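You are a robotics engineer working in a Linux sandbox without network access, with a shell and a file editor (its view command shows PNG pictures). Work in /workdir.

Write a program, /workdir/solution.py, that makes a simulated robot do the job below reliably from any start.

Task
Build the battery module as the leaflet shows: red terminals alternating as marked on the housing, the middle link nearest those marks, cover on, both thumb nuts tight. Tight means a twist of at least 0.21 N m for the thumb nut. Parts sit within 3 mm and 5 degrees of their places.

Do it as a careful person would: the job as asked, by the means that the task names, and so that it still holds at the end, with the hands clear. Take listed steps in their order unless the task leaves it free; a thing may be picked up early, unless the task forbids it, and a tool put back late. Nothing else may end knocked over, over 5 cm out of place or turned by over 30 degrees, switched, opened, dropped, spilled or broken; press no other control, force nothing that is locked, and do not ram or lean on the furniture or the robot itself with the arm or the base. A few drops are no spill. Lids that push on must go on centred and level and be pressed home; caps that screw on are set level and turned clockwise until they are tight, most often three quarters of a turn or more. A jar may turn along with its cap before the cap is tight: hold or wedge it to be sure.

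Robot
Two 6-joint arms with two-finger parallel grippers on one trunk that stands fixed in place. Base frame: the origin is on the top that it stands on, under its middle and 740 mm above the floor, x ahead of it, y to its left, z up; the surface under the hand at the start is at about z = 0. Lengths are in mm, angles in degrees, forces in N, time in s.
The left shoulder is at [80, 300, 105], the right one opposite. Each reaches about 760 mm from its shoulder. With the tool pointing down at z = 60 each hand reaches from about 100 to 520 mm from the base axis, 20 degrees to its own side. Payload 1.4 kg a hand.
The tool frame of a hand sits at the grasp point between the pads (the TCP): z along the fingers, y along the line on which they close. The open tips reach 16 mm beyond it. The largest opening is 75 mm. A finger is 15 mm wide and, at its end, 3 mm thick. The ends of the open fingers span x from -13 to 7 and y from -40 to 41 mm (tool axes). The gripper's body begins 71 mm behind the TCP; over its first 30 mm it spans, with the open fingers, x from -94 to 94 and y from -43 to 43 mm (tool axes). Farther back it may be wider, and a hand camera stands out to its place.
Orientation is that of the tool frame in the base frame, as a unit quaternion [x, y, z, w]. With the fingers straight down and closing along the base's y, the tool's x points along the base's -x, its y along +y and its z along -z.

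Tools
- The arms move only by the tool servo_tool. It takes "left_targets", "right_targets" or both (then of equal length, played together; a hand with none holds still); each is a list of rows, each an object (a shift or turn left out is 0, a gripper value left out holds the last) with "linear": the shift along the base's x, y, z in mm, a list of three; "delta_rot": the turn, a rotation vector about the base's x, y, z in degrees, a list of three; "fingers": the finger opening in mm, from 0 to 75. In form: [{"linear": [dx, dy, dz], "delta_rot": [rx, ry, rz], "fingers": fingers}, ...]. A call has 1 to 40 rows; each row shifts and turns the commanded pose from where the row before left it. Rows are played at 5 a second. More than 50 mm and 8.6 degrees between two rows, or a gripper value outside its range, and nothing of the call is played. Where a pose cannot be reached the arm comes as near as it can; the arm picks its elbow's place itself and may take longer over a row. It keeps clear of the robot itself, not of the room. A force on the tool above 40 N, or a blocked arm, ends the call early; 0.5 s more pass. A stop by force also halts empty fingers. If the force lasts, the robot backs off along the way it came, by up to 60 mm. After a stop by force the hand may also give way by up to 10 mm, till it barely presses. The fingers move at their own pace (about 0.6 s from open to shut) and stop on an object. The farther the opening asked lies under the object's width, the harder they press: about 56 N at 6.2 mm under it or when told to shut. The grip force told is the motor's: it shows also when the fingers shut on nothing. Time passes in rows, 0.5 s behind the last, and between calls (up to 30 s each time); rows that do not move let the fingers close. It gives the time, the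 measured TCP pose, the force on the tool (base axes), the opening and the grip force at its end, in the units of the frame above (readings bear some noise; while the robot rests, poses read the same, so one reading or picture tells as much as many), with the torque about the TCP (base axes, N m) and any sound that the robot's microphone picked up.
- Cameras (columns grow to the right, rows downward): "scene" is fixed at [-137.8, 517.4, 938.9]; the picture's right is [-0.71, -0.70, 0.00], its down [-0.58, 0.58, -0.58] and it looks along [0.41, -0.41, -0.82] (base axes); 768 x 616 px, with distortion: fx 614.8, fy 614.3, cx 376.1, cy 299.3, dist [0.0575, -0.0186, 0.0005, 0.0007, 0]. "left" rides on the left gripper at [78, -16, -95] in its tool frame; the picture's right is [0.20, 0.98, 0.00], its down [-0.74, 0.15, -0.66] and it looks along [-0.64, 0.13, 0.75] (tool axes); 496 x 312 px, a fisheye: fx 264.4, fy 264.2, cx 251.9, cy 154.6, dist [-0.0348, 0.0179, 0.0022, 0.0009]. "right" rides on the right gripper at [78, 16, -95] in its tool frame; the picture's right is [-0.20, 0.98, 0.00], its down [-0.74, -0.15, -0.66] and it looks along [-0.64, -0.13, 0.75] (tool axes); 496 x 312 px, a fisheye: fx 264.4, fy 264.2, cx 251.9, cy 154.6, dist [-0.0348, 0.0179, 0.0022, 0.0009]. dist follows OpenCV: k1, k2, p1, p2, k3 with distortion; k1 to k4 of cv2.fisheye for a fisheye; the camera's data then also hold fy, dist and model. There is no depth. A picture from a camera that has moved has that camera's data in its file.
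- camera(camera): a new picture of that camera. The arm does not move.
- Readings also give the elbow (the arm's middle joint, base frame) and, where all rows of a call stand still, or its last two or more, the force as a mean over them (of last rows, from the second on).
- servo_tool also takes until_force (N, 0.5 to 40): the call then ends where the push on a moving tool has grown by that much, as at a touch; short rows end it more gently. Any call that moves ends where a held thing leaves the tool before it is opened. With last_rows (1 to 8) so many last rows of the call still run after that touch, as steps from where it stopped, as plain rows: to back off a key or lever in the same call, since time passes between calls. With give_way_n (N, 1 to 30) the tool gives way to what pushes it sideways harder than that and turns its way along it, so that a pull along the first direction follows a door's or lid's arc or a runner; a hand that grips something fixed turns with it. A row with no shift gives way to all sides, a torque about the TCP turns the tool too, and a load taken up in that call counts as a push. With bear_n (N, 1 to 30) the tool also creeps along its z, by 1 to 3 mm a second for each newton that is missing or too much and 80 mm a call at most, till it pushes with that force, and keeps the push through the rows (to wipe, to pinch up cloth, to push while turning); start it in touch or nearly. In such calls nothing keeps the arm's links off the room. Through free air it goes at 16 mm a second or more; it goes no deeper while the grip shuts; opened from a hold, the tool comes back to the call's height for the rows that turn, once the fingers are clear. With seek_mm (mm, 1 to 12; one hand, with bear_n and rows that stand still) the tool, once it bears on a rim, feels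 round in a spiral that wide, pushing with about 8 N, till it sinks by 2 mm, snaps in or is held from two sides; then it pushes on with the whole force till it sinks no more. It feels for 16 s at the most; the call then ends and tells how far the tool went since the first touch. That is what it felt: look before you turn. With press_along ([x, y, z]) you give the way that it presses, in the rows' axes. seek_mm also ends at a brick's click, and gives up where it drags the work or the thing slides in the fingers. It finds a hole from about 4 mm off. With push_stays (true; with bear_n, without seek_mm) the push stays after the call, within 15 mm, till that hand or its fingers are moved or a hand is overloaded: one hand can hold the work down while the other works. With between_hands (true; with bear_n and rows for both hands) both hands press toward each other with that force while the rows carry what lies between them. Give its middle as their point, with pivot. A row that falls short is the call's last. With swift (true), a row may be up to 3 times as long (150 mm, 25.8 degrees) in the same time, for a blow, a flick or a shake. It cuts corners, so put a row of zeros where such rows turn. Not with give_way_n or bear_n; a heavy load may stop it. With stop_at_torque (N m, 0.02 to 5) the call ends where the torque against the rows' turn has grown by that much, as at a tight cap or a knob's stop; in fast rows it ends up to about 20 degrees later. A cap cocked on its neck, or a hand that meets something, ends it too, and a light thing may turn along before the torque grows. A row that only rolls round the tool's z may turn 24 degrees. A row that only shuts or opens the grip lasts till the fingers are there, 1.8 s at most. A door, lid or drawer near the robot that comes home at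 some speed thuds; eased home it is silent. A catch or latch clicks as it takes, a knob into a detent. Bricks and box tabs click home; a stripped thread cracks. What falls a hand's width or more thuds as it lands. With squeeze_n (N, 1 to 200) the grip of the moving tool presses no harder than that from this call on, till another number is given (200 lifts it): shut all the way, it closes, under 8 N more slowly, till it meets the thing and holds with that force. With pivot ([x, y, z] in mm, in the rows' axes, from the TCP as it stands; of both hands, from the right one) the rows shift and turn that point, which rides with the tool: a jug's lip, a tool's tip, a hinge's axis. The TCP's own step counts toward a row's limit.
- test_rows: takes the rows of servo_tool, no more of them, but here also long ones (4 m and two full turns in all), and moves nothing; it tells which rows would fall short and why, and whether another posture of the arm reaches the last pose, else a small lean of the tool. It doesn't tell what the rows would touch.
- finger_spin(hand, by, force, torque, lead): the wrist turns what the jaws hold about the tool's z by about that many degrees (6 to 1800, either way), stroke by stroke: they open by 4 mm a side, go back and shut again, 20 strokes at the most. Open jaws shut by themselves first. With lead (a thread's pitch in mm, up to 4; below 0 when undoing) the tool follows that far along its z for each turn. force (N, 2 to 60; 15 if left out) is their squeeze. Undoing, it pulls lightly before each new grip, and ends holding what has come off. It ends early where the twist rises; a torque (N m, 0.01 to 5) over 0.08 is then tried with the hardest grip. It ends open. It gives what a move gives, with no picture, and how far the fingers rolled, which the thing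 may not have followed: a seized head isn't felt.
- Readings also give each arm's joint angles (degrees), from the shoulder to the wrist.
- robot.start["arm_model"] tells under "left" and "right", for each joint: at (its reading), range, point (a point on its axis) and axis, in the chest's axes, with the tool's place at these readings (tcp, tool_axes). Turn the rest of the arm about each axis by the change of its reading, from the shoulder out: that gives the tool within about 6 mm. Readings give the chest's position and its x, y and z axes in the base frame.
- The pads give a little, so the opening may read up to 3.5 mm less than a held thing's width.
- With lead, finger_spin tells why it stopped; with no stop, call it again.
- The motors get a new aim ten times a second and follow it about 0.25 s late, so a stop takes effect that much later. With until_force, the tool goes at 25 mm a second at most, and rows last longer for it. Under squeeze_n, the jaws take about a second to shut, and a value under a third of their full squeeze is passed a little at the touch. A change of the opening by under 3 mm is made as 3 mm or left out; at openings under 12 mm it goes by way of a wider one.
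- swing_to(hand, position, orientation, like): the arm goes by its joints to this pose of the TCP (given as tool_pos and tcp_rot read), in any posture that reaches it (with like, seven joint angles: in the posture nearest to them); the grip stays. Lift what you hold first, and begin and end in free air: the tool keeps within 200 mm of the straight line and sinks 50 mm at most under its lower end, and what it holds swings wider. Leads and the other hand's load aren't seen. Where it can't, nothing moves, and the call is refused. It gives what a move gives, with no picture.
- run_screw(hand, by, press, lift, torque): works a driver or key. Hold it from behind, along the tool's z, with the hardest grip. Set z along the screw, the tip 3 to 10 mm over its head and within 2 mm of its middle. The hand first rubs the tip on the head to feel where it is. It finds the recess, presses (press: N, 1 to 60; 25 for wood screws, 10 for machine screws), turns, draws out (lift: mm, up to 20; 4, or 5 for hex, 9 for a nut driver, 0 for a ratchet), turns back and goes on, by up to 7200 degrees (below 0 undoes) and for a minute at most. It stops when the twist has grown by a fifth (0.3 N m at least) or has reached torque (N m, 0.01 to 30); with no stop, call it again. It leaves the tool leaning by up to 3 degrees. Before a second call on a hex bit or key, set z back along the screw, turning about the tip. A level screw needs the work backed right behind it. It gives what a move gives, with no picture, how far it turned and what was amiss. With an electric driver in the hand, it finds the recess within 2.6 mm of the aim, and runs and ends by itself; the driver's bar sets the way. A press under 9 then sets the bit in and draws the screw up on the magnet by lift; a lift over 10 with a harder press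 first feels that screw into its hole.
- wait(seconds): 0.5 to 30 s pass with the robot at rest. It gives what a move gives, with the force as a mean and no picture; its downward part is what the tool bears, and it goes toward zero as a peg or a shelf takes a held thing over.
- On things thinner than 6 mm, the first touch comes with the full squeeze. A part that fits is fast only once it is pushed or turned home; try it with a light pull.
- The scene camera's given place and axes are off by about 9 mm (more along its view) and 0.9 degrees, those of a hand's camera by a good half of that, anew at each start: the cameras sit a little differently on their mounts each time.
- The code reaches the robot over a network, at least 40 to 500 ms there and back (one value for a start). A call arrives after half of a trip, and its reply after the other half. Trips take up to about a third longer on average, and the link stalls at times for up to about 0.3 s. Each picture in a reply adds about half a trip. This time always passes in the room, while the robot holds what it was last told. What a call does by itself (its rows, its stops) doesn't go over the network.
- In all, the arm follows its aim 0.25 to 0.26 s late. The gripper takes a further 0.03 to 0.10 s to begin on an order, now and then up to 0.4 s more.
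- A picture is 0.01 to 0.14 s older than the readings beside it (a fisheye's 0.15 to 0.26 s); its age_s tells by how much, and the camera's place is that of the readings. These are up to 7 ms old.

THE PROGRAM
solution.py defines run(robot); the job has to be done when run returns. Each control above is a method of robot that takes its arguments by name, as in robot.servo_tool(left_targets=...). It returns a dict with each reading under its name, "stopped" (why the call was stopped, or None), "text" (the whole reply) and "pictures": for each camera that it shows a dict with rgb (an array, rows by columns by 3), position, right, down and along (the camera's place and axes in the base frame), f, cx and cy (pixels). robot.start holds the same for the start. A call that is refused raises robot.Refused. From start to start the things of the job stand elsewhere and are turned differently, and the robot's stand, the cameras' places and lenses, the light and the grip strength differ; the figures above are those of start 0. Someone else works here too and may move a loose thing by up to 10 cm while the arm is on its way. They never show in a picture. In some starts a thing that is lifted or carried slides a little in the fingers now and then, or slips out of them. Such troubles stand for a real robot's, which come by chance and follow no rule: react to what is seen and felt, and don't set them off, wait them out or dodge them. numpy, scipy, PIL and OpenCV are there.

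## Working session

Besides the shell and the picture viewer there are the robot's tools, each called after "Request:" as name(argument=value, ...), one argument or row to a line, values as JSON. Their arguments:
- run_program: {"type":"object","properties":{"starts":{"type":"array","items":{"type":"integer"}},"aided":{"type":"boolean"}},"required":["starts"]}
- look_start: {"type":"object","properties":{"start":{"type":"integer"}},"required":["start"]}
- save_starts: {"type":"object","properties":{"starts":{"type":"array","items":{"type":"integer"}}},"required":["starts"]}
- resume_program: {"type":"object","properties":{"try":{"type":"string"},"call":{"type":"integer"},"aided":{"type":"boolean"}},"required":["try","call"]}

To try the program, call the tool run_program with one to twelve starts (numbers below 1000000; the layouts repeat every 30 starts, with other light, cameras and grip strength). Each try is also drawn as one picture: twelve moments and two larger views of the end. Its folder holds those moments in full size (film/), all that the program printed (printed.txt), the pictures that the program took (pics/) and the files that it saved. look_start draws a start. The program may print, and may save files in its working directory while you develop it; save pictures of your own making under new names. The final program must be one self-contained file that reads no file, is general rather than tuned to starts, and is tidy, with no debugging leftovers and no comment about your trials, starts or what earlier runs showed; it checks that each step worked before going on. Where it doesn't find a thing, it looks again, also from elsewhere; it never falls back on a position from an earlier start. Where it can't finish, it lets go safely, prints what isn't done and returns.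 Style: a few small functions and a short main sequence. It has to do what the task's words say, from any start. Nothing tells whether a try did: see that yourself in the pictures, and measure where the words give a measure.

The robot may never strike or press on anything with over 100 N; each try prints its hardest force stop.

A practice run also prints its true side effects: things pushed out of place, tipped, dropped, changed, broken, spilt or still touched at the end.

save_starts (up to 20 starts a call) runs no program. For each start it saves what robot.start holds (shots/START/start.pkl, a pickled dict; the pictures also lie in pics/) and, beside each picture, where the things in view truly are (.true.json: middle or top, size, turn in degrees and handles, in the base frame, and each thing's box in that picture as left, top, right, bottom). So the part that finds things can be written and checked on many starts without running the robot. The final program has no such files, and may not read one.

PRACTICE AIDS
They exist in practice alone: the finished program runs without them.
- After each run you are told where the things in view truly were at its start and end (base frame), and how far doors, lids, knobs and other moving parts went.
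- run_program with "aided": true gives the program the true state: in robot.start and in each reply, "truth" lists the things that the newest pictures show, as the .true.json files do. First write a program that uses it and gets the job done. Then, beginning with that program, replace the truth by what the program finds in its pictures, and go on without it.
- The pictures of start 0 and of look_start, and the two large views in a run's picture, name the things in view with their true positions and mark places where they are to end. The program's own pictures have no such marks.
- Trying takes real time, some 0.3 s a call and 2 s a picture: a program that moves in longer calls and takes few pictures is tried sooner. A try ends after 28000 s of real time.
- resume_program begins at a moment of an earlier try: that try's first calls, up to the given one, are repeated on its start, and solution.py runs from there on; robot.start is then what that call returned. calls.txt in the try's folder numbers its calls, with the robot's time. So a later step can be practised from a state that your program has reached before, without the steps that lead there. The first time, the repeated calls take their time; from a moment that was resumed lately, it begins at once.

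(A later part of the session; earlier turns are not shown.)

```bash
cd /workdir/src; cat e_arm.py f_plan.py
```

```text
# ---------------------------------------------------------------- arms

JOINTS = [((0, 0, 0), 2), ((20, 0, 0), 1), ((0, 0, 264), 1), ((-60, 0, 245), 1), ((0, 0, 74), 0), ((0, 0, 0), 2)]
TOOL = shift(44, 0, 166.3)
LIMITS = np.array([[-140, -88, 26, -88, -88, -118], [140, 118, 175, 88, 88, 118]])
# How far the base, the joints' zeros and the tool may be from where the readings have them.
ARM_DOUBT = np.array([15, 15, 8, 1, 1.5, 2.5, 1, 2, 2, 3, 3, 3, 1.5, 1.5, 1.5, .5, .5, .5])


def chain(angles):
    """The frames of the six joints and of the tool, from the shoulder."""
    frames = [np.eye(4)]
    for (offset, axis), angle in zip(JOINTS, np.moveaxis(angles, -1, 0)):
        frames.append(frames[-1] @ shift(*offset) @ turn(axis, angle))
    return frames[1:] + [frames[-1] @ TOOL]


def unchain(pose):
    """The joint angles for tool poses seen from the shoulder; nan where they are too far."""
    x, y, z = np.moveaxis((pose @ inv(TOOL))[..., :3, 3], -1, 0)
    bearing = np.arctan2(y, x)
    axes = turn(2, -np.degrees(bearing)) @ pose
    pitch = np.arctan2(axes[..., 0, 2], axes[..., 2, 2]) % (2 * np.pi)
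    out, up = np.hypot(x, y) - 20 - 74 * np.sin(pitch), z - 74 * np.cos(pitch)
    upper, fore = 264, np.hypot(60, 245)
    cosine = (out ** 2 + up ** 2 - upper ** 2 - fore ** 2) / (2 * upper * fore)
    bend = np.arccos(np.where(abs(cosine) < 1, cosine, np.nan))
    shoulder = np.arctan2(out, up) - np.arctan2(fore * np.sin(bend), upper + fore * cosine)
    elbow = bend + np.arctan2(60, 245)
    return np.degrees(np.stack([bearing, shoulder, elbow, pitch - shoulder - elbow, np.arcsin(-axes[..., 1, 2]),
                                np.arctan2(axes[..., 1, 0], axes[..., 1, 1])], -1))


def slack(angles):
    """Degrees left to the nearest joint limit; toward the stretched elbow they count less."""
    return np.nan_to_num(np.minimum((angles - LIMITS[0]) / (1, 1, 4, 1, 1, 1), LIMITS[1] - angles).min(-1), nan=-99)


def friction(angles):
    """How far each joint trails its command; the shoulder's share grows with the reach."""
    return np.array([.42, .3 + norm(chain(angles)[-1][:2, 3]) / 400, .9, .68, .6, .52])


def aim(heading, tilt):
    """The tool pointing down, then tilted so that the fingers lead toward the heading."""
    return turn(2, heading) @ turn(1, 180 - tilt)


def ease(count):
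    """Shares of a way that start and end slowly."""
    return .5 - .5 * np.cos(np.linspace(0, np.pi, count + 1))


class Arm:
    """One arm: its calibration, its readings and moves that allow for its joints' friction."""

    def __init__(self, robot, side):
        self.robot, self.side, self.sign = robot, side, 1 if side == 'left' else -1
        self.base = shift(60, 300 * self.sign, 105)
        self.errors, self.sightings, self.places = np.zeros(18), [], []
        self.drift = np.eye(4)
        self.bias, self.other = np.zeros(6), None
        self.load, self.hold, self.grip = None, None, None
        self.read(robot.start)
        self.command, self.stopped = self.reading, False
        self.lens = View(robot.start['pictures'][side])
        self.mount = inv(self.reading) @ self.lens.pose

    def read(self, reply):
        """Takes the joint readings, sharpened by the finer reading of the tool's place."""
        joints = np.delete(reply[self.side + '_joint angles'], 2) - np.array([0, 0, 0, 0, 90, 0])
        joints[[0, 4, 5]] *= -self.sign
        places = (self.base @ chain(joints + np.vstack([np.zeros(6), .1 * np.eye(6)]))[-1])[:, :3, 3]
        slopes, miss = (places[1:] - places[0]) / .1, reply[self.side + '_tool_pos'] - places[0]
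        self.angles = joints + np.linalg.solve(slopes @ slopes.T + 10 * np.eye(6), slopes @ miss)
        self.reply, self.reading = reply, self.base @ chain(self.angles)[-1]
        self.twist = reply[self.side + '_moment'][2]
        self.opening, self.force = reply[self.side + '_grip_width'], np.array(reply[self.side + '_contact_force'])
        if self.load:
            self.load.pose = self.tool() @ self.grip

    def frames(self, angles, errors=None):
        """The true frames of the joints and the tool at these readings."""
        base, zeros, tool = (self.errors if errors is None else errors).reshape(3, 6)
        shoulder = self.drift @ self.base @ to_pose(base)
        frames = [shoulder @ pose for pose in chain(angles + zeros)]
        return frames[:-1] + [frames[-1] @ to_pose(tool)]

    def tool(self, angles=None):
        return self.frames(self.angles if angles is None else angles)[-1]

    def solve(self, pose):
        base, zeros, tool = self.errors.reshape(3, 6)
        return unchain(inv(self.drift @ self.base @ to_pose(base)) @ pose @ inv(to_pose(tool))) - zeros

    def anchor(self, view=None):
        """Takes what a fitted view tells of the hand's true pose, for small moves; no view forgets it."""
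        self.drift = view.pose @ inv(self.tool() @ self.mount) @ self.drift if view else np.eye(4)

    def pieces(self, angles, opening):
        """The arm's models with their poses: links from the base on, gripper, camera, fingers."""
        *joints, tool = self.frames(angles)
        return (list(zip(LINKS, joints)) + [(GRIPPER, tool), (CAMERA, tool @ self.mount)]
                + [(FINGERS[sign], tool @ shift(y=sign * opening / 2)) for sign in BOTH])

    def body(self, angles=None):
        pieces = self.pieces(self.angles if angles is None else angles, self.opening)
        return [Thing('arm', pose, model, 0 if model is LINKS[0] else 15) for model, pose in pieces]

    def calibrate(self):
        """Fits the arm's errors to its sightings: joint readings, true camera pose and landmark."""
        angles, seen, marks = (np.array(column) for column in zip(*self.sightings))

        def misses(errors):
            cameras = self.frames(angles, errors)[-1] @ self.mount
            return to_step(inv(marks) @ cameras @ inv(seen) @ marks) / (1, 1, 1, .3, .3, .3)

        for scale in (50, 10, 4, 2, 2, 2):
            now = misses(self.errors)
            slopes = np.array([(misses(self.errors + step / 100) - now).ravel() for step in np.diag(ARM_DOUBT)]) * 100
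            pull = slopes / np.repeat(1 + (now ** 2).mean(1) / scale ** 2, 6)
            steps = np.linalg.solve(pull @ slopes.T + np.eye(len(pull)), pull @ now.ravel() + self.errors / ARM_DOUBT)
            self.errors = self.errors - steps * ARM_DOUBT

    def play(self, path, **options):
        """Commands these joint angles, one row each, or more where a row would be too long."""
        rows = []
        for goal in self.base @ chain(np.clip(path + self.bias, LIMITS[0] + .5, LIMITS[1] - .5))[-1]:
            step = np.r_[goal[:3, 3] - self.command[:3, 3], to_step(goal @ inv(self.command))[3:]]
            count = int(max(norm(step[:3]) / 48, norm(step[3:]) / 8.2)) + 1
            rows += [{'linear': list(step[:3] / count), 'delta_rot': list(step[3:] / count)}] * count
            self.command = goal
        for first in range(0, len(rows), 40):
            self.send(rows[first:first + 40], **options)

    def send(self, rows, **options):
        reply = self.robot.servo_tool(**{self.side + '_targets': rows}, **options)
        self.read(reply)
        self.other.read(reply)
        if reply['stopped'] or any('out of reach' in name for name in reply):
            self.command, self.stopped = self.reading, True
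            if 'linear' in rows[0]:
                raise Trouble(reply['stopped'] or 'a move fell short')
        if self.load and self.opening < 1.5:
            raise Trouble(f'the {self.load.kind} has slipped out')

    def follow(self, path, shake=0, touching=False, **options):
        """Moves along a path of joint angles, each joint led by its friction.

        A fading shake of that many rows at the end frees the joints, so that they rest where they
        are told. Unless the tool is touching something, what is then missing is learnt as sag.
        """
        path = np.array(path)
        if slack(path).min() < min(slack(self.angles) - .5, 0):
            raise Trouble('a move is out of reach')
        speeds, lag = np.gradient(path, axis=0), friction(path[-1])
        speeds *= np.ptp(path, axis=0).max() / (abs(speeds).max(1, keepdims=True) + 1e-9)
        led = path + lag * np.clip(speeds / .3, -1, 1)
        waves = np.linspace(2.1, .7, shake) * (-1) ** np.arange(shake)
        rest = path[-1] + np.outer(np.r_[waves, 0], lag * (1, 1, -1, 1, 1, 1)) if shake else led[-1]
        self.play(np.vstack([led, rest]), **options)
        if shake and not touching and self.stopped:
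            # A stop has reset the commanded pose; where the arm now rests tells what it became.
            self.command, self.stopped = self.base @ chain(self.angles + self.bias)[-1], False
        elif not touching and not self.stopped and norm(self.force) < 9:
            self.bias += (.7 if shake else .5) * np.clip(path[-1] - self.angles, -3, 3)

    def sweep(self, *stops):
        """The path from here through these joint angles, at travelling speed."""
        corners = np.array([self.angles, *stops])
        moves = norm(np.diff(self.tool(corners)[:, :3, 3], axis=0), axis=1) / 42
        turns = abs(np.diff(corners, axis=0)).max(1) / 8
        times = np.r_[0, np.cumsum(np.maximum(moves, turns) + 1e-6)]
        moments = ease(int(times[-1] * 1.4) + 2) * times[-1]
        return np.column_stack([np.interp(moments, times, column) for column in corners.T])

    def line(self, goal, pace=10):
        """The path that takes the tool straight to the goal, by about that many mm a row."""
        start = self.tool()
        step = to_step(inv(start) @ goal)
        count = int(max(norm(step[:3]) / pace, norm(step[3:]) / 4)) + 1
        return self.solve(np.array([blend(start, goal, share) for share in ease(count)]))

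    def settle(self, goal, within=1.2):
        """Goes straight to the goal and corrects till the tool is there; its height matters less."""
        for _ in range(4):
            miss = (goal - self.tool())[:3, 3] * (1, 1, .5)
            if norm(miss) < within and apart(goal, self.tool())[1] < .3 + within / 2:
                break
            self.follow(self.line(goal), shake=12)

    def set_fingers(self, opening, squeeze=200):
        self.send([{'fingers': opening}, {}], squeeze_n=squeeze)


# ---------------------------------------------------------------- planning

RANDOM = np.random.default_rng(0)
PINCH = shift(-3, 0, 7)
# Height of the pinch, headings, width, opening for the approach, and how far over its seat it is let go.
GRASPS = {
    'separator': [(72, (90, 270), 4, 24, 0)],
    'cell': [(89, (90, 270), 26, 48, 17), (89, (90, 270), 26, 48, 0), (85, (0, 180), 56, 75, 0)],
    'link': [(14, (0, 180), 17, 36, 0), (15, (90, 270), 17, 36, 0)],
    'cover': [(19, (0, 180), 12, 40, 0), (19, (90, 270), 60, 75, 0)],
    'nut': [(15, range(0, 360, 15), 27.5, 50, 0)]}
# The turn after which a part looks the same.
PERIOD = {'separator': 180, 'cell': 360, 'link': 180, 'cover': 180, 'nut': 15}
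# The heights over its seat at which a part is lined up, and the height below which it has entered.
STAGES = {'separator': [47], 'cell': [106, 47], 'link': [18], 'cover': [24], 'nut': [19]}
ENTERED = {'separator': 32, 'cell': 32, 'link': 5, 'cover': 9, 'nut': 9.3}
SPARE = 8
# A nut's turn per stroke, its pitch, and the torque in N m that it is given.
STROKE, THREAD, TIGHT = 100, 1, .4
# Scores are negative; a move that scores less than FAIR is better made by way of a spot on the bench.
FAIR = -14
Hold = namedtuple('Hold', 'key pose width opening drop back skew cost')
Move = namedtuple('Move', 'score arm part take leave goal')


def gap(points, things, far=40):
    """The distance from each point to the nearest of the things, less their margins, up to far."""
    gaps, low, high = np.full(len(points), float(far)), points.min(0), points.max(0)
    for thing in things:
        model, reach = thing.model, far + thing.margin
        middle = carry(thing.pose, model.middle)
        if norm(middle - np.clip(middle, low, high)) < model.radius + reach:
            local = carry(inv(thing.pose), points)
            x, y, z = (abs(local - model.middle) < model.high - model.middle + reach).T
            near = np.flatnonzero(x & y & z)
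            if len(near):
                gaps[near] = np.minimum(gaps[near], model.distance(local[near]) - thing.margin)
    return gaps


def clearance(arm, path, things, opening, load=None):
    """For each posture: the room left round the arm and its load, and the hand's height over the bench."""
    pieces = arm.pieces(path, opening) + ([(load.model, arm.tool(path) @ arm.grip)] if load else [])
    skins = [carry(pose, model.skin) for model, pose in pieces[1:]]
    points, hand = np.concatenate(skins, 1), np.concatenate(skins[4:], 1)
    margins = np.concatenate([np.full(len(model.skin), model.margin) for model, _ in pieces[1:]])
    # Near its own shoulder the arm's place is well known.
    margins = margins * np.clip(norm(points - arm.base[:3, 3], axis=2) / 150 - .2, 0, 1)
    gaps = np.minimum(gap(points.reshape(-1, 3), things).reshape(len(path), -1), points[..., 2] + 2)
    # The wrist must not pass over the shoulder, where the arm would have to flip.
    room = np.minimum((gaps - margins).min(1), (inv(pieces[0][1]) @ pieces[4][1])[:, 0, 3] - 40)
    for model, pose in pieces[:2]:
        local = carry(inv(pose), hand[:, ::3]).reshape(-1, 3)
        room = np.minimum(room, model.distance(local).reshape(len(path), -1).min(1) - model.margin)
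    return room, hand[..., 2].min(1)


def route(arm, goal, things):
    """A path to these joint angles that stays high and clear of the things."""
    def judge(vias):
        path = arm.sweep(*vias, goal)
        fine = np.vstack([path, (path[1:] + path[:-1]) / 2])
        room, height = clearance(arm, fine, things, arm.opening, arm.load)
        ways = np.minimum(*(abs(fine - end).max(1) for end in (arm.angles, goal)))
        least = min(room[0], room[len(path) - 1])
        shortfall = np.maximum(np.minimum(least + 1.5 * ways, 22) - room, 0)
        low = np.maximum(np.minimum(height[[0, len(path) - 1]].min() + 5 * ways, 130) - height, 0)
        return len(path) + (shortfall ** 2).sum() / 10 + low.sum() / 30, room.min() > min(least - 2, 8), path

    ends, middles = np.array([arm.angles, goal]), np.linspace(arm.angles, goal, 5)[[1, 3]]
    raised = [arm.solve(step) for step in (shift(z=80) @ arm.tool(ends), arm.tool(ends) @ shift(z=-70))]
    raised = [np.clip(np.where(np.isnan(each), middles, each), LIMITS[0] + 2, LIMITS[1] - 2) for each in raised]
    folded = ends * (1, 0, 0, 0, 0, 1) + (0, -30, 112, 82, 0, 0)
    guesses = [np.array([first[0], second[1]]) for first, second in itertools.product([middles, folded, *raised], repeat=2)]
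    (cost, safe, path), vias = min(((judge(vias), vias) for vias in guesses), key=lambda pair: pair[0][0])
    for count in range(200):
        if safe and (cost < len(path) + 2 or count > 24):
            return path
        change = RANDOM.normal((0, -.5, -.3, 0, 0, 0), 1, (2, 6)) * (8, 12, 12, 8, 6, 10) * RANDOM.uniform(.3, 1.5)
        trial = np.clip(vias + change[RANDOM.integers(2, size=2)], LIMITS[0] + 4, LIMITS[1] - 4)
        result = judge(trial)
        if result[0] < cost:
            vias, (cost, safe, path) = trial, result
    raise Barred(f'the {arm.side} arm finds no free way')


@functools.cache
def holds(kind, cramped):
    """All ways to pinch a part. Holds with the same key differ only by the part's symmetry.

    Cramped holds are begun from closer by, or askew, so that the closing fingers turn the part.
    """
    return [Hold((height, heading % PERIOD[kind], tilt), shift(z=height) @ aim(heading, tilt) @ inv(PINCH), width,
                 min(opening + abs(skew) * width / 32, 75), drop, back, skew,
                 ((tilt - 15) / 18) ** 2 + drop / 14 + (60 - back) / 20 + abs(skew) / 6)
            for height, headings, width, opening, drop in GRASPS[kind] if not (cramped and drop)
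            for back in ((60, 30) if cramped else (60,))
            for skew in (range(-36, 37, 12) if cramped and 10 < width < 27 else (0,))
            for heading in headings for tilt in range(-38, 80, 4)]


def grasp(hold, pose):
    """The tool's pose for a hold on a part at this pose."""
    pinch = shift(*(pose @ hold.pose @ PINCH)[:3, 3])
    return shift(z=hold.drop) @ pinch @ turn(2, hold.skew) @ inv(pinch) @ pose @ hold.pose


def stops(hold, pose, rise, turns=()):
    """The tool poses for taking or leaving a part: drawn back, nearly there, there, lifted and turned."""
    tool = grasp(hold, pose)
    turned = [shift(z=above) @ pose @ turn(2, angle) @ hold.pose for angle in turns for above in (0, rise)]
    return np.array([tool @ shift(z=-hold.back), tool @ shift(z=-20), tool, shift(z=rise) @ tool, *turned])


def lift(kind, hold):
    """How far a part is lifted before it is carried off."""
    return 40 if kind == 'separator' else min(STAGES[kind][0], hold.back / 2)


def options(arms, kind, pose, things, seated=False, cramped=False, keys=None):
    """For each arm and key, the best hold on a part at this pose, with its score."""
    found, turns = {}, (-STROKE / 2, -STROKE) if seated and kind == 'nut' else ()
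    usable = [hold for hold in holds(kind, cramped) if seated or not hold.drop]
    poses = np.array([stops(hold, pose, STAGES[kind][0] + SPARE if seated else lift(kind, hold), turns) for hold in usable])
    for arm in arms:
        for hold, path in zip(usable, arm.solve(poses)):
            free, best = slack(path).min(), found.get((arm, hold.key), (-np.inf,))[0]
            if free > 1.5 and -hold.cost - 12 / free > best and (keys is None or (arm, hold.key) in keys):
                opening = hold.width + 6 if seated else hold.opening
                room = clearance(arm, path, things + arm.other.body()[:1], opening)[0].min()
                score = -hold.cost - 12 / free - 8 / (max(room, -1) + 1.5)
                if room > -1 and score > best:
                    found[arm, hold.key] = score, hold
    return found


def in_module(pose):
    return pose[2, 3] > FLOOR - 1


def top_score(found):
    return max((score for score, _ in found.values()), default=FAIR)


def ways_to_take(arms, part, things):
    others = [thing for thing in things if thing is not part]
    found = options(arms, part.kind, part.pose, others)
    return found if top_score(found) > -4 else options(arms, part.kind, part.pose, others, cramped=True)


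def best_move(part, takes, goal, leaves):
    """The best move of the part to the goal, given the options at both ends; its score tells if there is none."""
    moves = [Move(-np.inf, None, part, None, None, goal)]
    for arm, key in takes.keys() & leaves.keys():
        (first, take), (second, leave) = takes[arm, key], leaves[arm, key]
        if abs(take.skew) < 20 or not in_module(goal):
            moves.append(Move(first + second, arm, part, take, leave._replace(pose=take.pose), goal @ leave.pose @ inv(take.pose)))
    return max(moves, key=score_of)


def score_of(move):
    return move.score


def free_spots(bench, kind, things):
    """Random poses on the bench, well away from everything, where a part can be set down."""
    for _ in range(1500):
        pose = shift(*RANDOM.uniform((120, -520), (460, 520))) @ turn(2, RANDOM.uniform(0, 360))
        points = carry(pose, MODELS[kind].skin)
        x, y, _ = carry(inv(bench.housing.pose), points).T
        bases = [arm.body()[0] for arm in bench.arms]
        if abs(x).max() < 550 and y.min() > -340 and gap(points, things, 60).min() > 45 and gap(points, bases, 120).min() > 110:
            yield pose


def open_seats(bench, kind):
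    seats = [bench.housing.pose @ seat for seat in SEATS[kind]]
    return [seat for seat in seats if all(apart(seat, thing.seat)[0] > 1 for thing in bench.module())]


def future(bench, kind):
    """The things as they will be once all parts of this kind are in the module."""
    kinds = list(SEATS)[:list(SEATS).index(kind) + 1]
    return ([thing for thing in bench.things if thing.kind not in kinds]
            + [Thing(each, bench.housing.pose @ seat) for each in kinds for seat in SEATS[each]])


def relay(bench, part, takes, seats):
    """A move of the part to a spot on the bench, if possible to one from which it can get to one of the seats."""
    things, best = future(bench, part.kind), best_move(part, {}, None, {})
    leaves = [options(bench.arms, part.kind, seat, [each for each in things if apart(each.pose, seat)[0] > 1], seated=True)
              for seat in seats]
    things = list({*things, *bench.things} - {part})
    for count, spot in enumerate(free_spots(bench, part.kind, things) if takes and part.kind != 'separator' else ()):
        there = options(bench.arms, part.kind, spot, things, keys=set(takes).union(*leaves))
        first = best_move(part, takes, spot, there)
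        onward = max(best_move(part, there, seat, leave).score for seat, leave in zip(seats, leaves))
        best = max(best, first._replace(score=min(first.score, max(onward, FAIR - 4)) - 4), key=score_of)
        if best.score > FAIR + 3 - count / 10:
            break
    return best


def put_aside(bench, move):
    """A move that stands the part, held as in this move, on a free spot of the bench."""
    part, key, moves = move.part, (move.arm, move.take.key), []
    for spot in free_spots(bench, part.kind, future(bench, part.kind) + bench.besides(part)):
        there = options(bench.arms, part.kind, spot, bench.besides(part), keys={key})
        moves += [best_move(part, {key: (0, move.take)}, spot, there)] if there else []
        if len(moves) == 12:
            break
    if not moves:
        raise Trouble(f'there is no room to put the {part.kind} down')
    return max(moves, key=score_of)


def rescue(bench, part):
    """A move for a part that the growing module would cut off, or None."""
    then = top_score(ways_to_take(bench.arms, part, future(bench, part.kind)))
    takes = ways_to_take(bench.arms, part, bench.things) if then < -5 else {}
    if top_score(takes) > then + 2:
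        move = relay(bench, part, takes, open_seats(bench, part.kind))
        return move if move.arm else None
    return None


def next_move(bench, kind, seats):
    """The next move of a loose part toward a seat. Parts that will get harder to take go first."""
    parts, things = bench.loose(kind), future(bench, kind)
    for arm in bench.arms:
        arm.anchor()
    takes = {part: ways_to_take(bench.arms, part, bench.things) for part in parts}
    leaves = [options(bench.arms, kind, seat, bench.besides(*parts), seated=True) for seat in seats]
    table = [[best_move(part, takes[part], seat, leave) for seat, leave in zip(seats, leaves)] for part in parts]
    plans = [[row[k] for row, k in zip(table, order)] for order in itertools.permutations(range(len(seats)))]
    plan = max(plans, key=lambda moves: sum(max(move.score, FAIR - 8) for move in moves))
    urgency = {part: top_score(takes[part]) - top_score(ways_to_take(bench.arms, part, things)) for part in parts}
    plan.sort(key=lambda move: -urgency[move.part] - max(move.score, FAIR - 8) / 4)
    for move in plan:
        if move.score < FAIR:
            move = max(move, relay(bench, move.part, takes[move.part], [move.goal]), key=score_of)
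        if move.arm:
            return move
    raise Trouble(f'no {kind} can be brought to its place')
```

```bash
cd /workdir/src; cat i_work.py j_main.py
```

```text
# ---------------------------------------------------------------- handling parts

# How freely each part sits in the module, and in the holder.
PLAY = {'housing': np.zeros(6), 'separator': np.array([.5, 1, 0, .7, 1.5, .7]), 'cell': np.array([.7, .9, 0, .3, .3, 1]),
        'link': np.array([1, 1, 0, 0, 0, 2]), 'cover': np.array([1.2, 1.2, 0, 0, 0, .6]), 'nut': np.array([.3, .3, 1, 0, 0, 0])}


def park(bench, arm):
    """Takes a hand away from the module."""
    with contextlib.suppress(Trouble):
        bench.travel(arm, arm.solve(shift(*arm.base[:2, 3]) @ turn(2, 25 * arm.sign) @ shift(215, 0, 220) @ aim(0, 25)))


def approach(bench, arm, tool):
    """Takes the working hand to this pose; if its way is barred, the other arm first goes aside."""
    arm.anchor()
    try:
        bench.travel(arm, arm.solve(tool))
    except Barred:
        park(bench, arm.other)
        bench.travel(arm, arm.solve(tool))


def locate(bench, arm, part, reach, twist):
    """Looks at a loose part from close by and anchors the hand to it."""
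    checkpoint(bench, 'loc')
    view, group = bench.look(arm), bench.group(part)
    body, others = joined(group), bench.besides(*group)
    twist *= part.kind != 'nut'
    scan([view], body, others, reach, np.unique(np.linspace(-twist, twist, 5)), reach + 1)
    results = fit([view], [body], others + [body], {view: CAMERA_DOUBT, body: np.array([reach, reach, 0, 0, 0, twist])})
    note('locate', part.kind, agreement(results, body), results[view, body][1], inv(group[0].pose) @ body.pose, inv(arm.tool() @ arm.mount) @ view.pose)
    show('loc', [view], [body], others + [body])
    if agreement(results, body) < .3:
        bench.lose(part)
        raise Trouble(f'the {part.kind} is no longer where it was')
    move_together(group, body.pose)
    arm.anchor(view)


def pick(bench, arm, part, hold):
    """Takes a loose part and lifts it clear."""
    arm.set_fingers(hold.opening)
    approach(bench, arm, grasp(hold, part.pose) @ shift(z=-hold.back))
    for reach, twist, back, within in (16, 11, 24, 3), (8, 2, 7, 1.5):
        locate(bench, arm, part, reach, twist)
        arm.settle(grasp(hold, part.pose) @ shift(z=-back), within)
    arm.settle(grasp(hold, part.pose), 1.6)
    arm.set_fingers(0)
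    note('gripped', arm.opening, arm.reply[arm.side + '_grasp_force'], inv(grasp(hold, part.pose)) @ arm.tool())
    if not max(hold.width - 3.8, 1.5) < arm.opening < hold.width + 3:
        raise Trouble(f'the {part.kind} is not between the fingers')
    arm.load, arm.hold, arm.grip = part, hold, inv(hold.pose)
    arm.follow(arm.line(shift(z=lift(part.kind, hold)) @ arm.tool(), 8))
    arm.anchor()


def measure(bench, arm, part, doubt, plane, reaches):
    """Fits the module and then a part to the views from both hands; returns the part's agreement.

    The part is sought in a plane through the tool or the seat, first close by and then more widely.
    """
    checkpoint(bench, 'mea')
    views = [bench.look(arm), bench.look(arm.other)]
    others = bench.besides(part)
    module = [thing for thing in bench.module() if thing is not part]
    for thing in module:
        thing.pose = thing.seat
    doubts = {part: doubt, **{thing: PLAY[thing.kind] for thing in module}, **dict.fromkeys(views, CAMERA_DOUBT)}
    before = views[0].pose
    fit(views, module, others + [part], doubts, (10, 8, 5, 3))
    if arm.load:
        part.pose = views[0].pose @ inv(before) @ part.pose
    items, found = views + module + [part], []
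    starts = [item.pose for item in items]
    for reach in reaches:
        scan(views, part, others, reach, [0], 25, plane)
        results = fit(views, module + [part], others + [part], doubts, (6, 4, 3, 2, 2))
        note('measure', part.kind, agreement(results, part), [tuple(np.round(results[v, t]).astype(int).tolist()) for v in views for t in (part, module[0])], inv(starts[-1]) @ part.pose)
        found.append((agreement(results, part) - np.max(reach) / 600, [item.pose for item in items]))
        for item, pose in zip(items, starts):
            item.pose = pose
    quality, poses = max(found, key=lambda pair: pair[0])
    for item, pose in zip(items, poses):
        item.pose = pose
    show('mea', views, module + [part], others + [part])
    for view in views:
        view.arm.anchor(view)
    return quality


def line_up(bench, arm, goal):
    """Brings the held part near the goal and corrects till the cameras show it there; False if they miss it.

    Between the flat fingers a part may slide, but it can only turn about the line on which they close.
    """
    part, pinched = arm.load, inv(arm.hold.pose)
    closing = abs(arm.hold.pose[:3, 1])
    for attempt in range(4):
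        arm.settle(goal @ inv(arm.grip), 1 if attempt else 2.5)
        slide = (arm.grip @ arm.hold.pose @ PINCH - PINCH)[:3, 3] * (1, 0, 1)
        part.pose = arm.tool() @ shift(*slide) @ pinched
        if measure(bench, arm, part, np.r_[3 - 2.2 * closing, .15 + closing], arm.tool() @ turn(0, 90), (4, 24)) < .27:
            return False
        arm.grip = inv(arm.tool()) @ part.pose
        miss = to_step(inv(goal) @ part.pose)
        note('miss', miss, arm.grip @ arm.hold.pose)
        if norm(miss[:2]) < 3 and norm(miss[3:]) < 2:
            break
    return True


def hover(bench, arm, goal):
    if not line_up(bench, arm, goal):
        raise Trouble(f'the {arm.load.kind} does not show in the hand')


def lower(arm, place, height):
    """Takes the held part toward that height over a place; returns the height at which it stays."""
    arm.follow(arm.line(shift(z=height) @ place @ inv(arm.grip), 4), shake=8, touching=True)
    note('lowered', height, inv(place) @ arm.load.pose, arm.force)
    return arm.load.pose[2, 3] - place[2, 3]


def over_terminals(bench, seat):
    """A link's seat, moved to where the cells under it were last seen within their pockets."""
    ends = []
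    for end in carry(seat, [(-PITCH / 2, 0, 0), (PITCH / 2, 0, 0)]):
        cell = min((thing for thing in bench.module() if thing.kind == 'cell'), key=lambda cell: norm(cell.seat[:3, 3] - end))
        ends.append(carry(cell.pose @ inv(cell.seat), end)[0])
    x, y, _ = ends[1] - ends[0]
    return shift(*np.mean(ends, axis=0)) @ turn(2, np.degrees(np.arctan2(y, x)))


def feel(bench, arm, seat):
    """Taps the held part down at spots along a widening spiral; yields those at which it enters its seat.

    The spiral is drawn out along the line of sight, where the part's place is least sure.
    """
    part, height = arm.load, STAGES[arm.load.kind][-1]
    for tap in range(24):
        if tap % 4 == 0:
            hover(bench, arm, shift(z=height) @ seat)
            middle = over_terminals(bench, seat) if part.kind == 'link' else seat
        x, y, _ = carry(turn(2, 137.5 * tap), (np.sqrt(tap % 16), 0, 0))[0]
        aside = carry(turn(2, yaw(arm.tool() @ turn(2, 90)) + 90), (1.3 * x, .65 * y, 0))[0]
        spot = shift(*aside) @ middle
        arm.settle(shift(z=height - 3) @ spot @ inv(arm.grip), 1 if tap else .7)
        note('tap', tap, inv(seat) @ arm.load.pose, inv(seat) @ middle)
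        if lower(arm, spot, height - 20) < ENTERED[part.kind]:
            yield spot
    raise Trouble(f'the {part.kind} does not go into its place')


def stroke(arm, place, first, last, touching=True, **options):
    """Turns the hand from one clockwise angle to another about the axis of a nut at this place."""
    angles = np.linspace(first, last, int(abs(last - first) / 7.2) + 2)
    arm.follow(arm.solve(place @ turn(2, -angles) @ inv(arm.grip)), touching=touching, **options)


def start_thread(bench, arm, seat):
    """Sets the held nut on its stud and turns it till it resists a pull; returns its place."""
    for spot in feel(bench, arm, seat):
        height = arm.load.pose[2, 3] - spot[2, 3]
        stroke(arm, shift(z=height - 3) @ spot, 0, STROKE)
        if lower(arm, spot @ turn(2, -STROKE), height + 11) < height + 5:
            lower(arm, spot @ turn(2, -STROKE), height)
            return shift(z=height) @ spot


def run_down(arm, place, drag):
    """One stroke with a light grip; returns the twist that it took, or None if the nut resists."""
    arm.set_fingers(0, 20)
    for first, last in itertools.pairwise(np.linspace(0, STROKE, 4)):
        try:
            stroke(arm, place, first, last, stop_at_torque=.13)
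        except Trouble as e:
            note('stop', e)
            return None
        note('part', inv(place) @ arm.load.pose, arm.twist, arm.opening)
        if arm.twist > drag + .14 or apart(place, arm.load.pose)[0] > 7:
            return None
    return arm.twist


def turn_home(arm, place, drag):
    """One stroke with a hard grip, in small steps; returns the torque if the nut has become tight."""
    arm.set_fingers(0)
    torques = [0]
    for angle in range(0, STROKE - 2, 3):
        stroke(arm, place, angle, angle + 3)
        torques.append(arm.twist - drag)
        note('step', angle, inv(place) @ arm.load.pose, arm.twist, arm.opening)
        if torques[-1] > TIGHT and torques[-2] > TIGHT / 2:
            return torques[-1]
    return None


def tighten(arm, hold, start):
    """Runs the nut down, stroke by stroke, and turns it tight; returns whether it got tight."""
    twists = [.1]
    for count in range(1, 45):
        place = shift(z=-min(count * STROKE / 360 * THREAD, 6)) @ start
        with contextlib.suppress(Trouble):
            arm.set_fingers(hold.width + 14)
            stroke(arm, place, -yaw(inv(place) @ arm.load.pose), 0, shake=6, touching=False)
            if apart(place, arm.load.pose)[0] > 3:
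                arm.settle(place @ inv(arm.grip), 2)
            note('back', inv(place) @ arm.load.pose)
            if twists[-1] is not None:
                twists.append(run_down(arm, place, np.median(twists)))
                note('stroke', count, inv(place) @ arm.load.pose, arm.twist, arm.opening)
            else:
                twists.pop()
                if torque := turn_home(arm, place, np.median(twists)):
                    print(f'Nut tightened with {torque:.2f} N m')
                    return True
        if arm.opening < 5:
            break
    return False


def let_go(arm, hold):
    """Opens the hand a little and draws it back along its fingers or, failing that, upward."""
    arm.load = None
    arm.set_fingers(hold.width + 10)
    for goal in arm.tool() @ shift(z=-hold.back), shift(z=hold.back) @ arm.tool():
        with contextlib.suppress(Trouble):
            return arm.follow(arm.line(goal, 8))


def check_seat(bench, arm, part, seat):
    """Looks whether a part that has left the hand sits in its seat; returns whether it is seen there at all."""
    for watcher in None, arm.other, arm:
        if watcher:
            with contextlib.suppress(Trouble):
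                bench.face(watcher, carry(seat, part.model.skin), 130 + part.model.radius)
        part.pose = seat
        seen = measure(bench, arm, part, np.array([2, 2, 3, 2, 2, 2]), seat @ turn(0, 90), [(0, 4), (0, 40)]) > .3
        note('placed', seen, inv(seat) @ part.pose)
        if seen and (apart(seat, part.pose) < (3, 4)).all():
            part.seat = seat
            break
    return seen


def insert(bench, arm, hold, seat):
    """Puts the held part into its seat in the module."""
    part = arm.load
    approach(bench, arm, shift(z=STAGES[part.kind][0] + SPARE) @ seat @ inv(arm.grip))
    watch(bench, arm, part, hold, seat)
    for above in STAGES[part.kind][:-1]:
        hover(bench, arm, shift(z=above) @ seat)
    if part.kind == 'nut':
        tight = tighten(arm, hold, start_thread(bench, arm, seat))
    else:
        tight = False
        lower(arm, next(feel(bench, arm, seat)), hold.drop or -3)
    let_go(arm, hold)
    if not check_seat(bench, arm, part, seat) and not tight:
        bench.lose(part)
    elif part.kind == 'nut' and (part.seat is None or not tight):
        part.seat = seat
        bench.faults.append('a nut is not tight on the cover')


def set_down(bench, arm, hold, spot):
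    """Stands the held part on the bench."""
    part = arm.load
    approach(bench, arm, shift(z=35) @ spot @ inv(arm.grip))
    watch(bench, arm, part, hold, spot)
    line_up(bench, arm, shift(z=22) @ spot)
    lower(arm, spot, -3)
    let_go(arm, hold)
    part.pose = spot


def watch(bench, arm, part, hold, goal, take=None):
    """Sends the other arm to where it sees the part arrive at the goal and is out of the way.

    With the hold to take it, the part is still to be fetched.
    """
    above = STAGES[part.kind][-1]
    plan = list(arm.solve(stops(hold, goal, above)[[0, 2, 3]]))
    if take:
        first = arm.solve(stops(take, part.pose, 0)[[0, 2]])
        plan = [first[1], *np.linspace(first[0], plan[0], 6)[:-1], *plan]
    own = carry(shift(z=above) @ goal, part.model.skin)
    around = np.vstack([carry(thing.pose, thing.model.skin) for thing in bench.module()])
    around = around[np.argsort(norm(around - own.mean(0), axis=1))[:len(around) // 2]] if in_module(goal) else own
    points = np.vstack([each[RANDOM.choice(len(each), 80)] for each in (own, around)])
    bench.face(arm.other, points, 130 + part.model.radius, plan)


def back_off(bench, arm, hold):
    """Frees a hand after a step that went wrong: it lifts what it still holds, or opens and draws back."""
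    with contextlib.suppress(Trouble):
        arm.send([{}])
    if not max(hold.width - 6, 1.5) < arm.opening < hold.width + 5:
        arm.load = None
    with contextlib.suppress(Trouble):
        if not arm.load:
            arm.set_fingers(min(arm.opening + 12, 75))
        for _ in range(6):
            if clearance(arm, arm.angles[None], bench.besides(arm.load), arm.opening, arm.load)[0][0] < 12:
                arm.follow(arm.line(shift(z=20) @ arm.tool() if arm.load else arm.tool() @ shift(z=-20), 8), touching=True)
        arm.follow([arm.angles] * 2, shake=8)


def account_for(bench, move):
    """Settles what has become of a part that left the hand too soon: it is at its seat, or it is lost."""
    near = in_module(move.goal) and norm((move.part.pose - move.goal)[:2, 3]) < 20 and move.part.kind != 'nut'
    if not (near and check_seat(bench, move.arm, move.part, move.goal)):
        bench.lose(move.part)


def carry_out(bench, move):
    """Makes a move. While the part is still in the hand after a mishap, it is offered again or put down."""
    arm, part = move.arm, move.part
    note('MOVE', move.part.kind, move.arm.side, move.take.key, move.take.back, move.take.skew, move.leave.drop, move.score, move.part.pose, move.goal)
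    for attempt in range(6):
        try:
            if attempt == 0:
                watch(bench, arm, part, move.leave, move.goal, move.take)
                pick(bench, arm, part, move.take)
            if attempt > (3 if part.kind == 'separator' else 1):
                move = put_aside(bench, move)
            return (insert if in_module(move.goal) else set_down)(bench, arm, move.leave, move.goal)
        except Trouble as trouble:
            print(f'Mishap: {trouble}')
            note('MISHAP', trouble)
            checkpoint(bench, 'mis')
            carried = arm.load
            back_off(bench, arm, move.take)
            if not arm.load:
                return account_for(bench, move) if carried else None
    raise Trouble(f'the {part.kind} stays in the hand')


def make_way(bench, kind):
    """Shifts parts of later steps that would be hard to take once the parts of this kind are in."""
    for later in list(SEATS)[list(SEATS).index(kind) + 1:]:
        for part in bench.loose(later):
            if move := rescue(bench, part):
                carry_out(bench, move)
                search(bench)


def assemble(bench, kind):
    """Brings all parts of a kind into their seats."""
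    for _ in range(3 * len(SEATS[kind]) + 6):
        carry_out(bench, next_move(bench, kind, open_seats(bench, kind)))
        search(bench)
        checkpoint(bench)
        if not open_seats(bench, kind):
            return
    raise Trouble(f'not every {kind} gets into its place')


def run(robot):
    bench = Bench(robot)
    try:
        search(bench, survey(bench))
        checkpoint(bench)
        for kind in SEATS:
            make_way(bench, kind)
            assemble(bench, kind)
    except (Trouble, robot.Refused) as trouble:
        bench.faults.append(str(trouble))
    for arm in bench.arms:
        park(bench, arm)
    seated = [thing.kind for thing in bench.module()]
    missing = [f'{len(seats) - seated.count(kind)} x {kind} not fitted' for kind, seats in SEATS.items()
               if seated.count(kind) < len(seats)]
    print('Not done: ' + '; '.join(bench.faults + missing) if bench.faults or missing else 'The module is built.')
```

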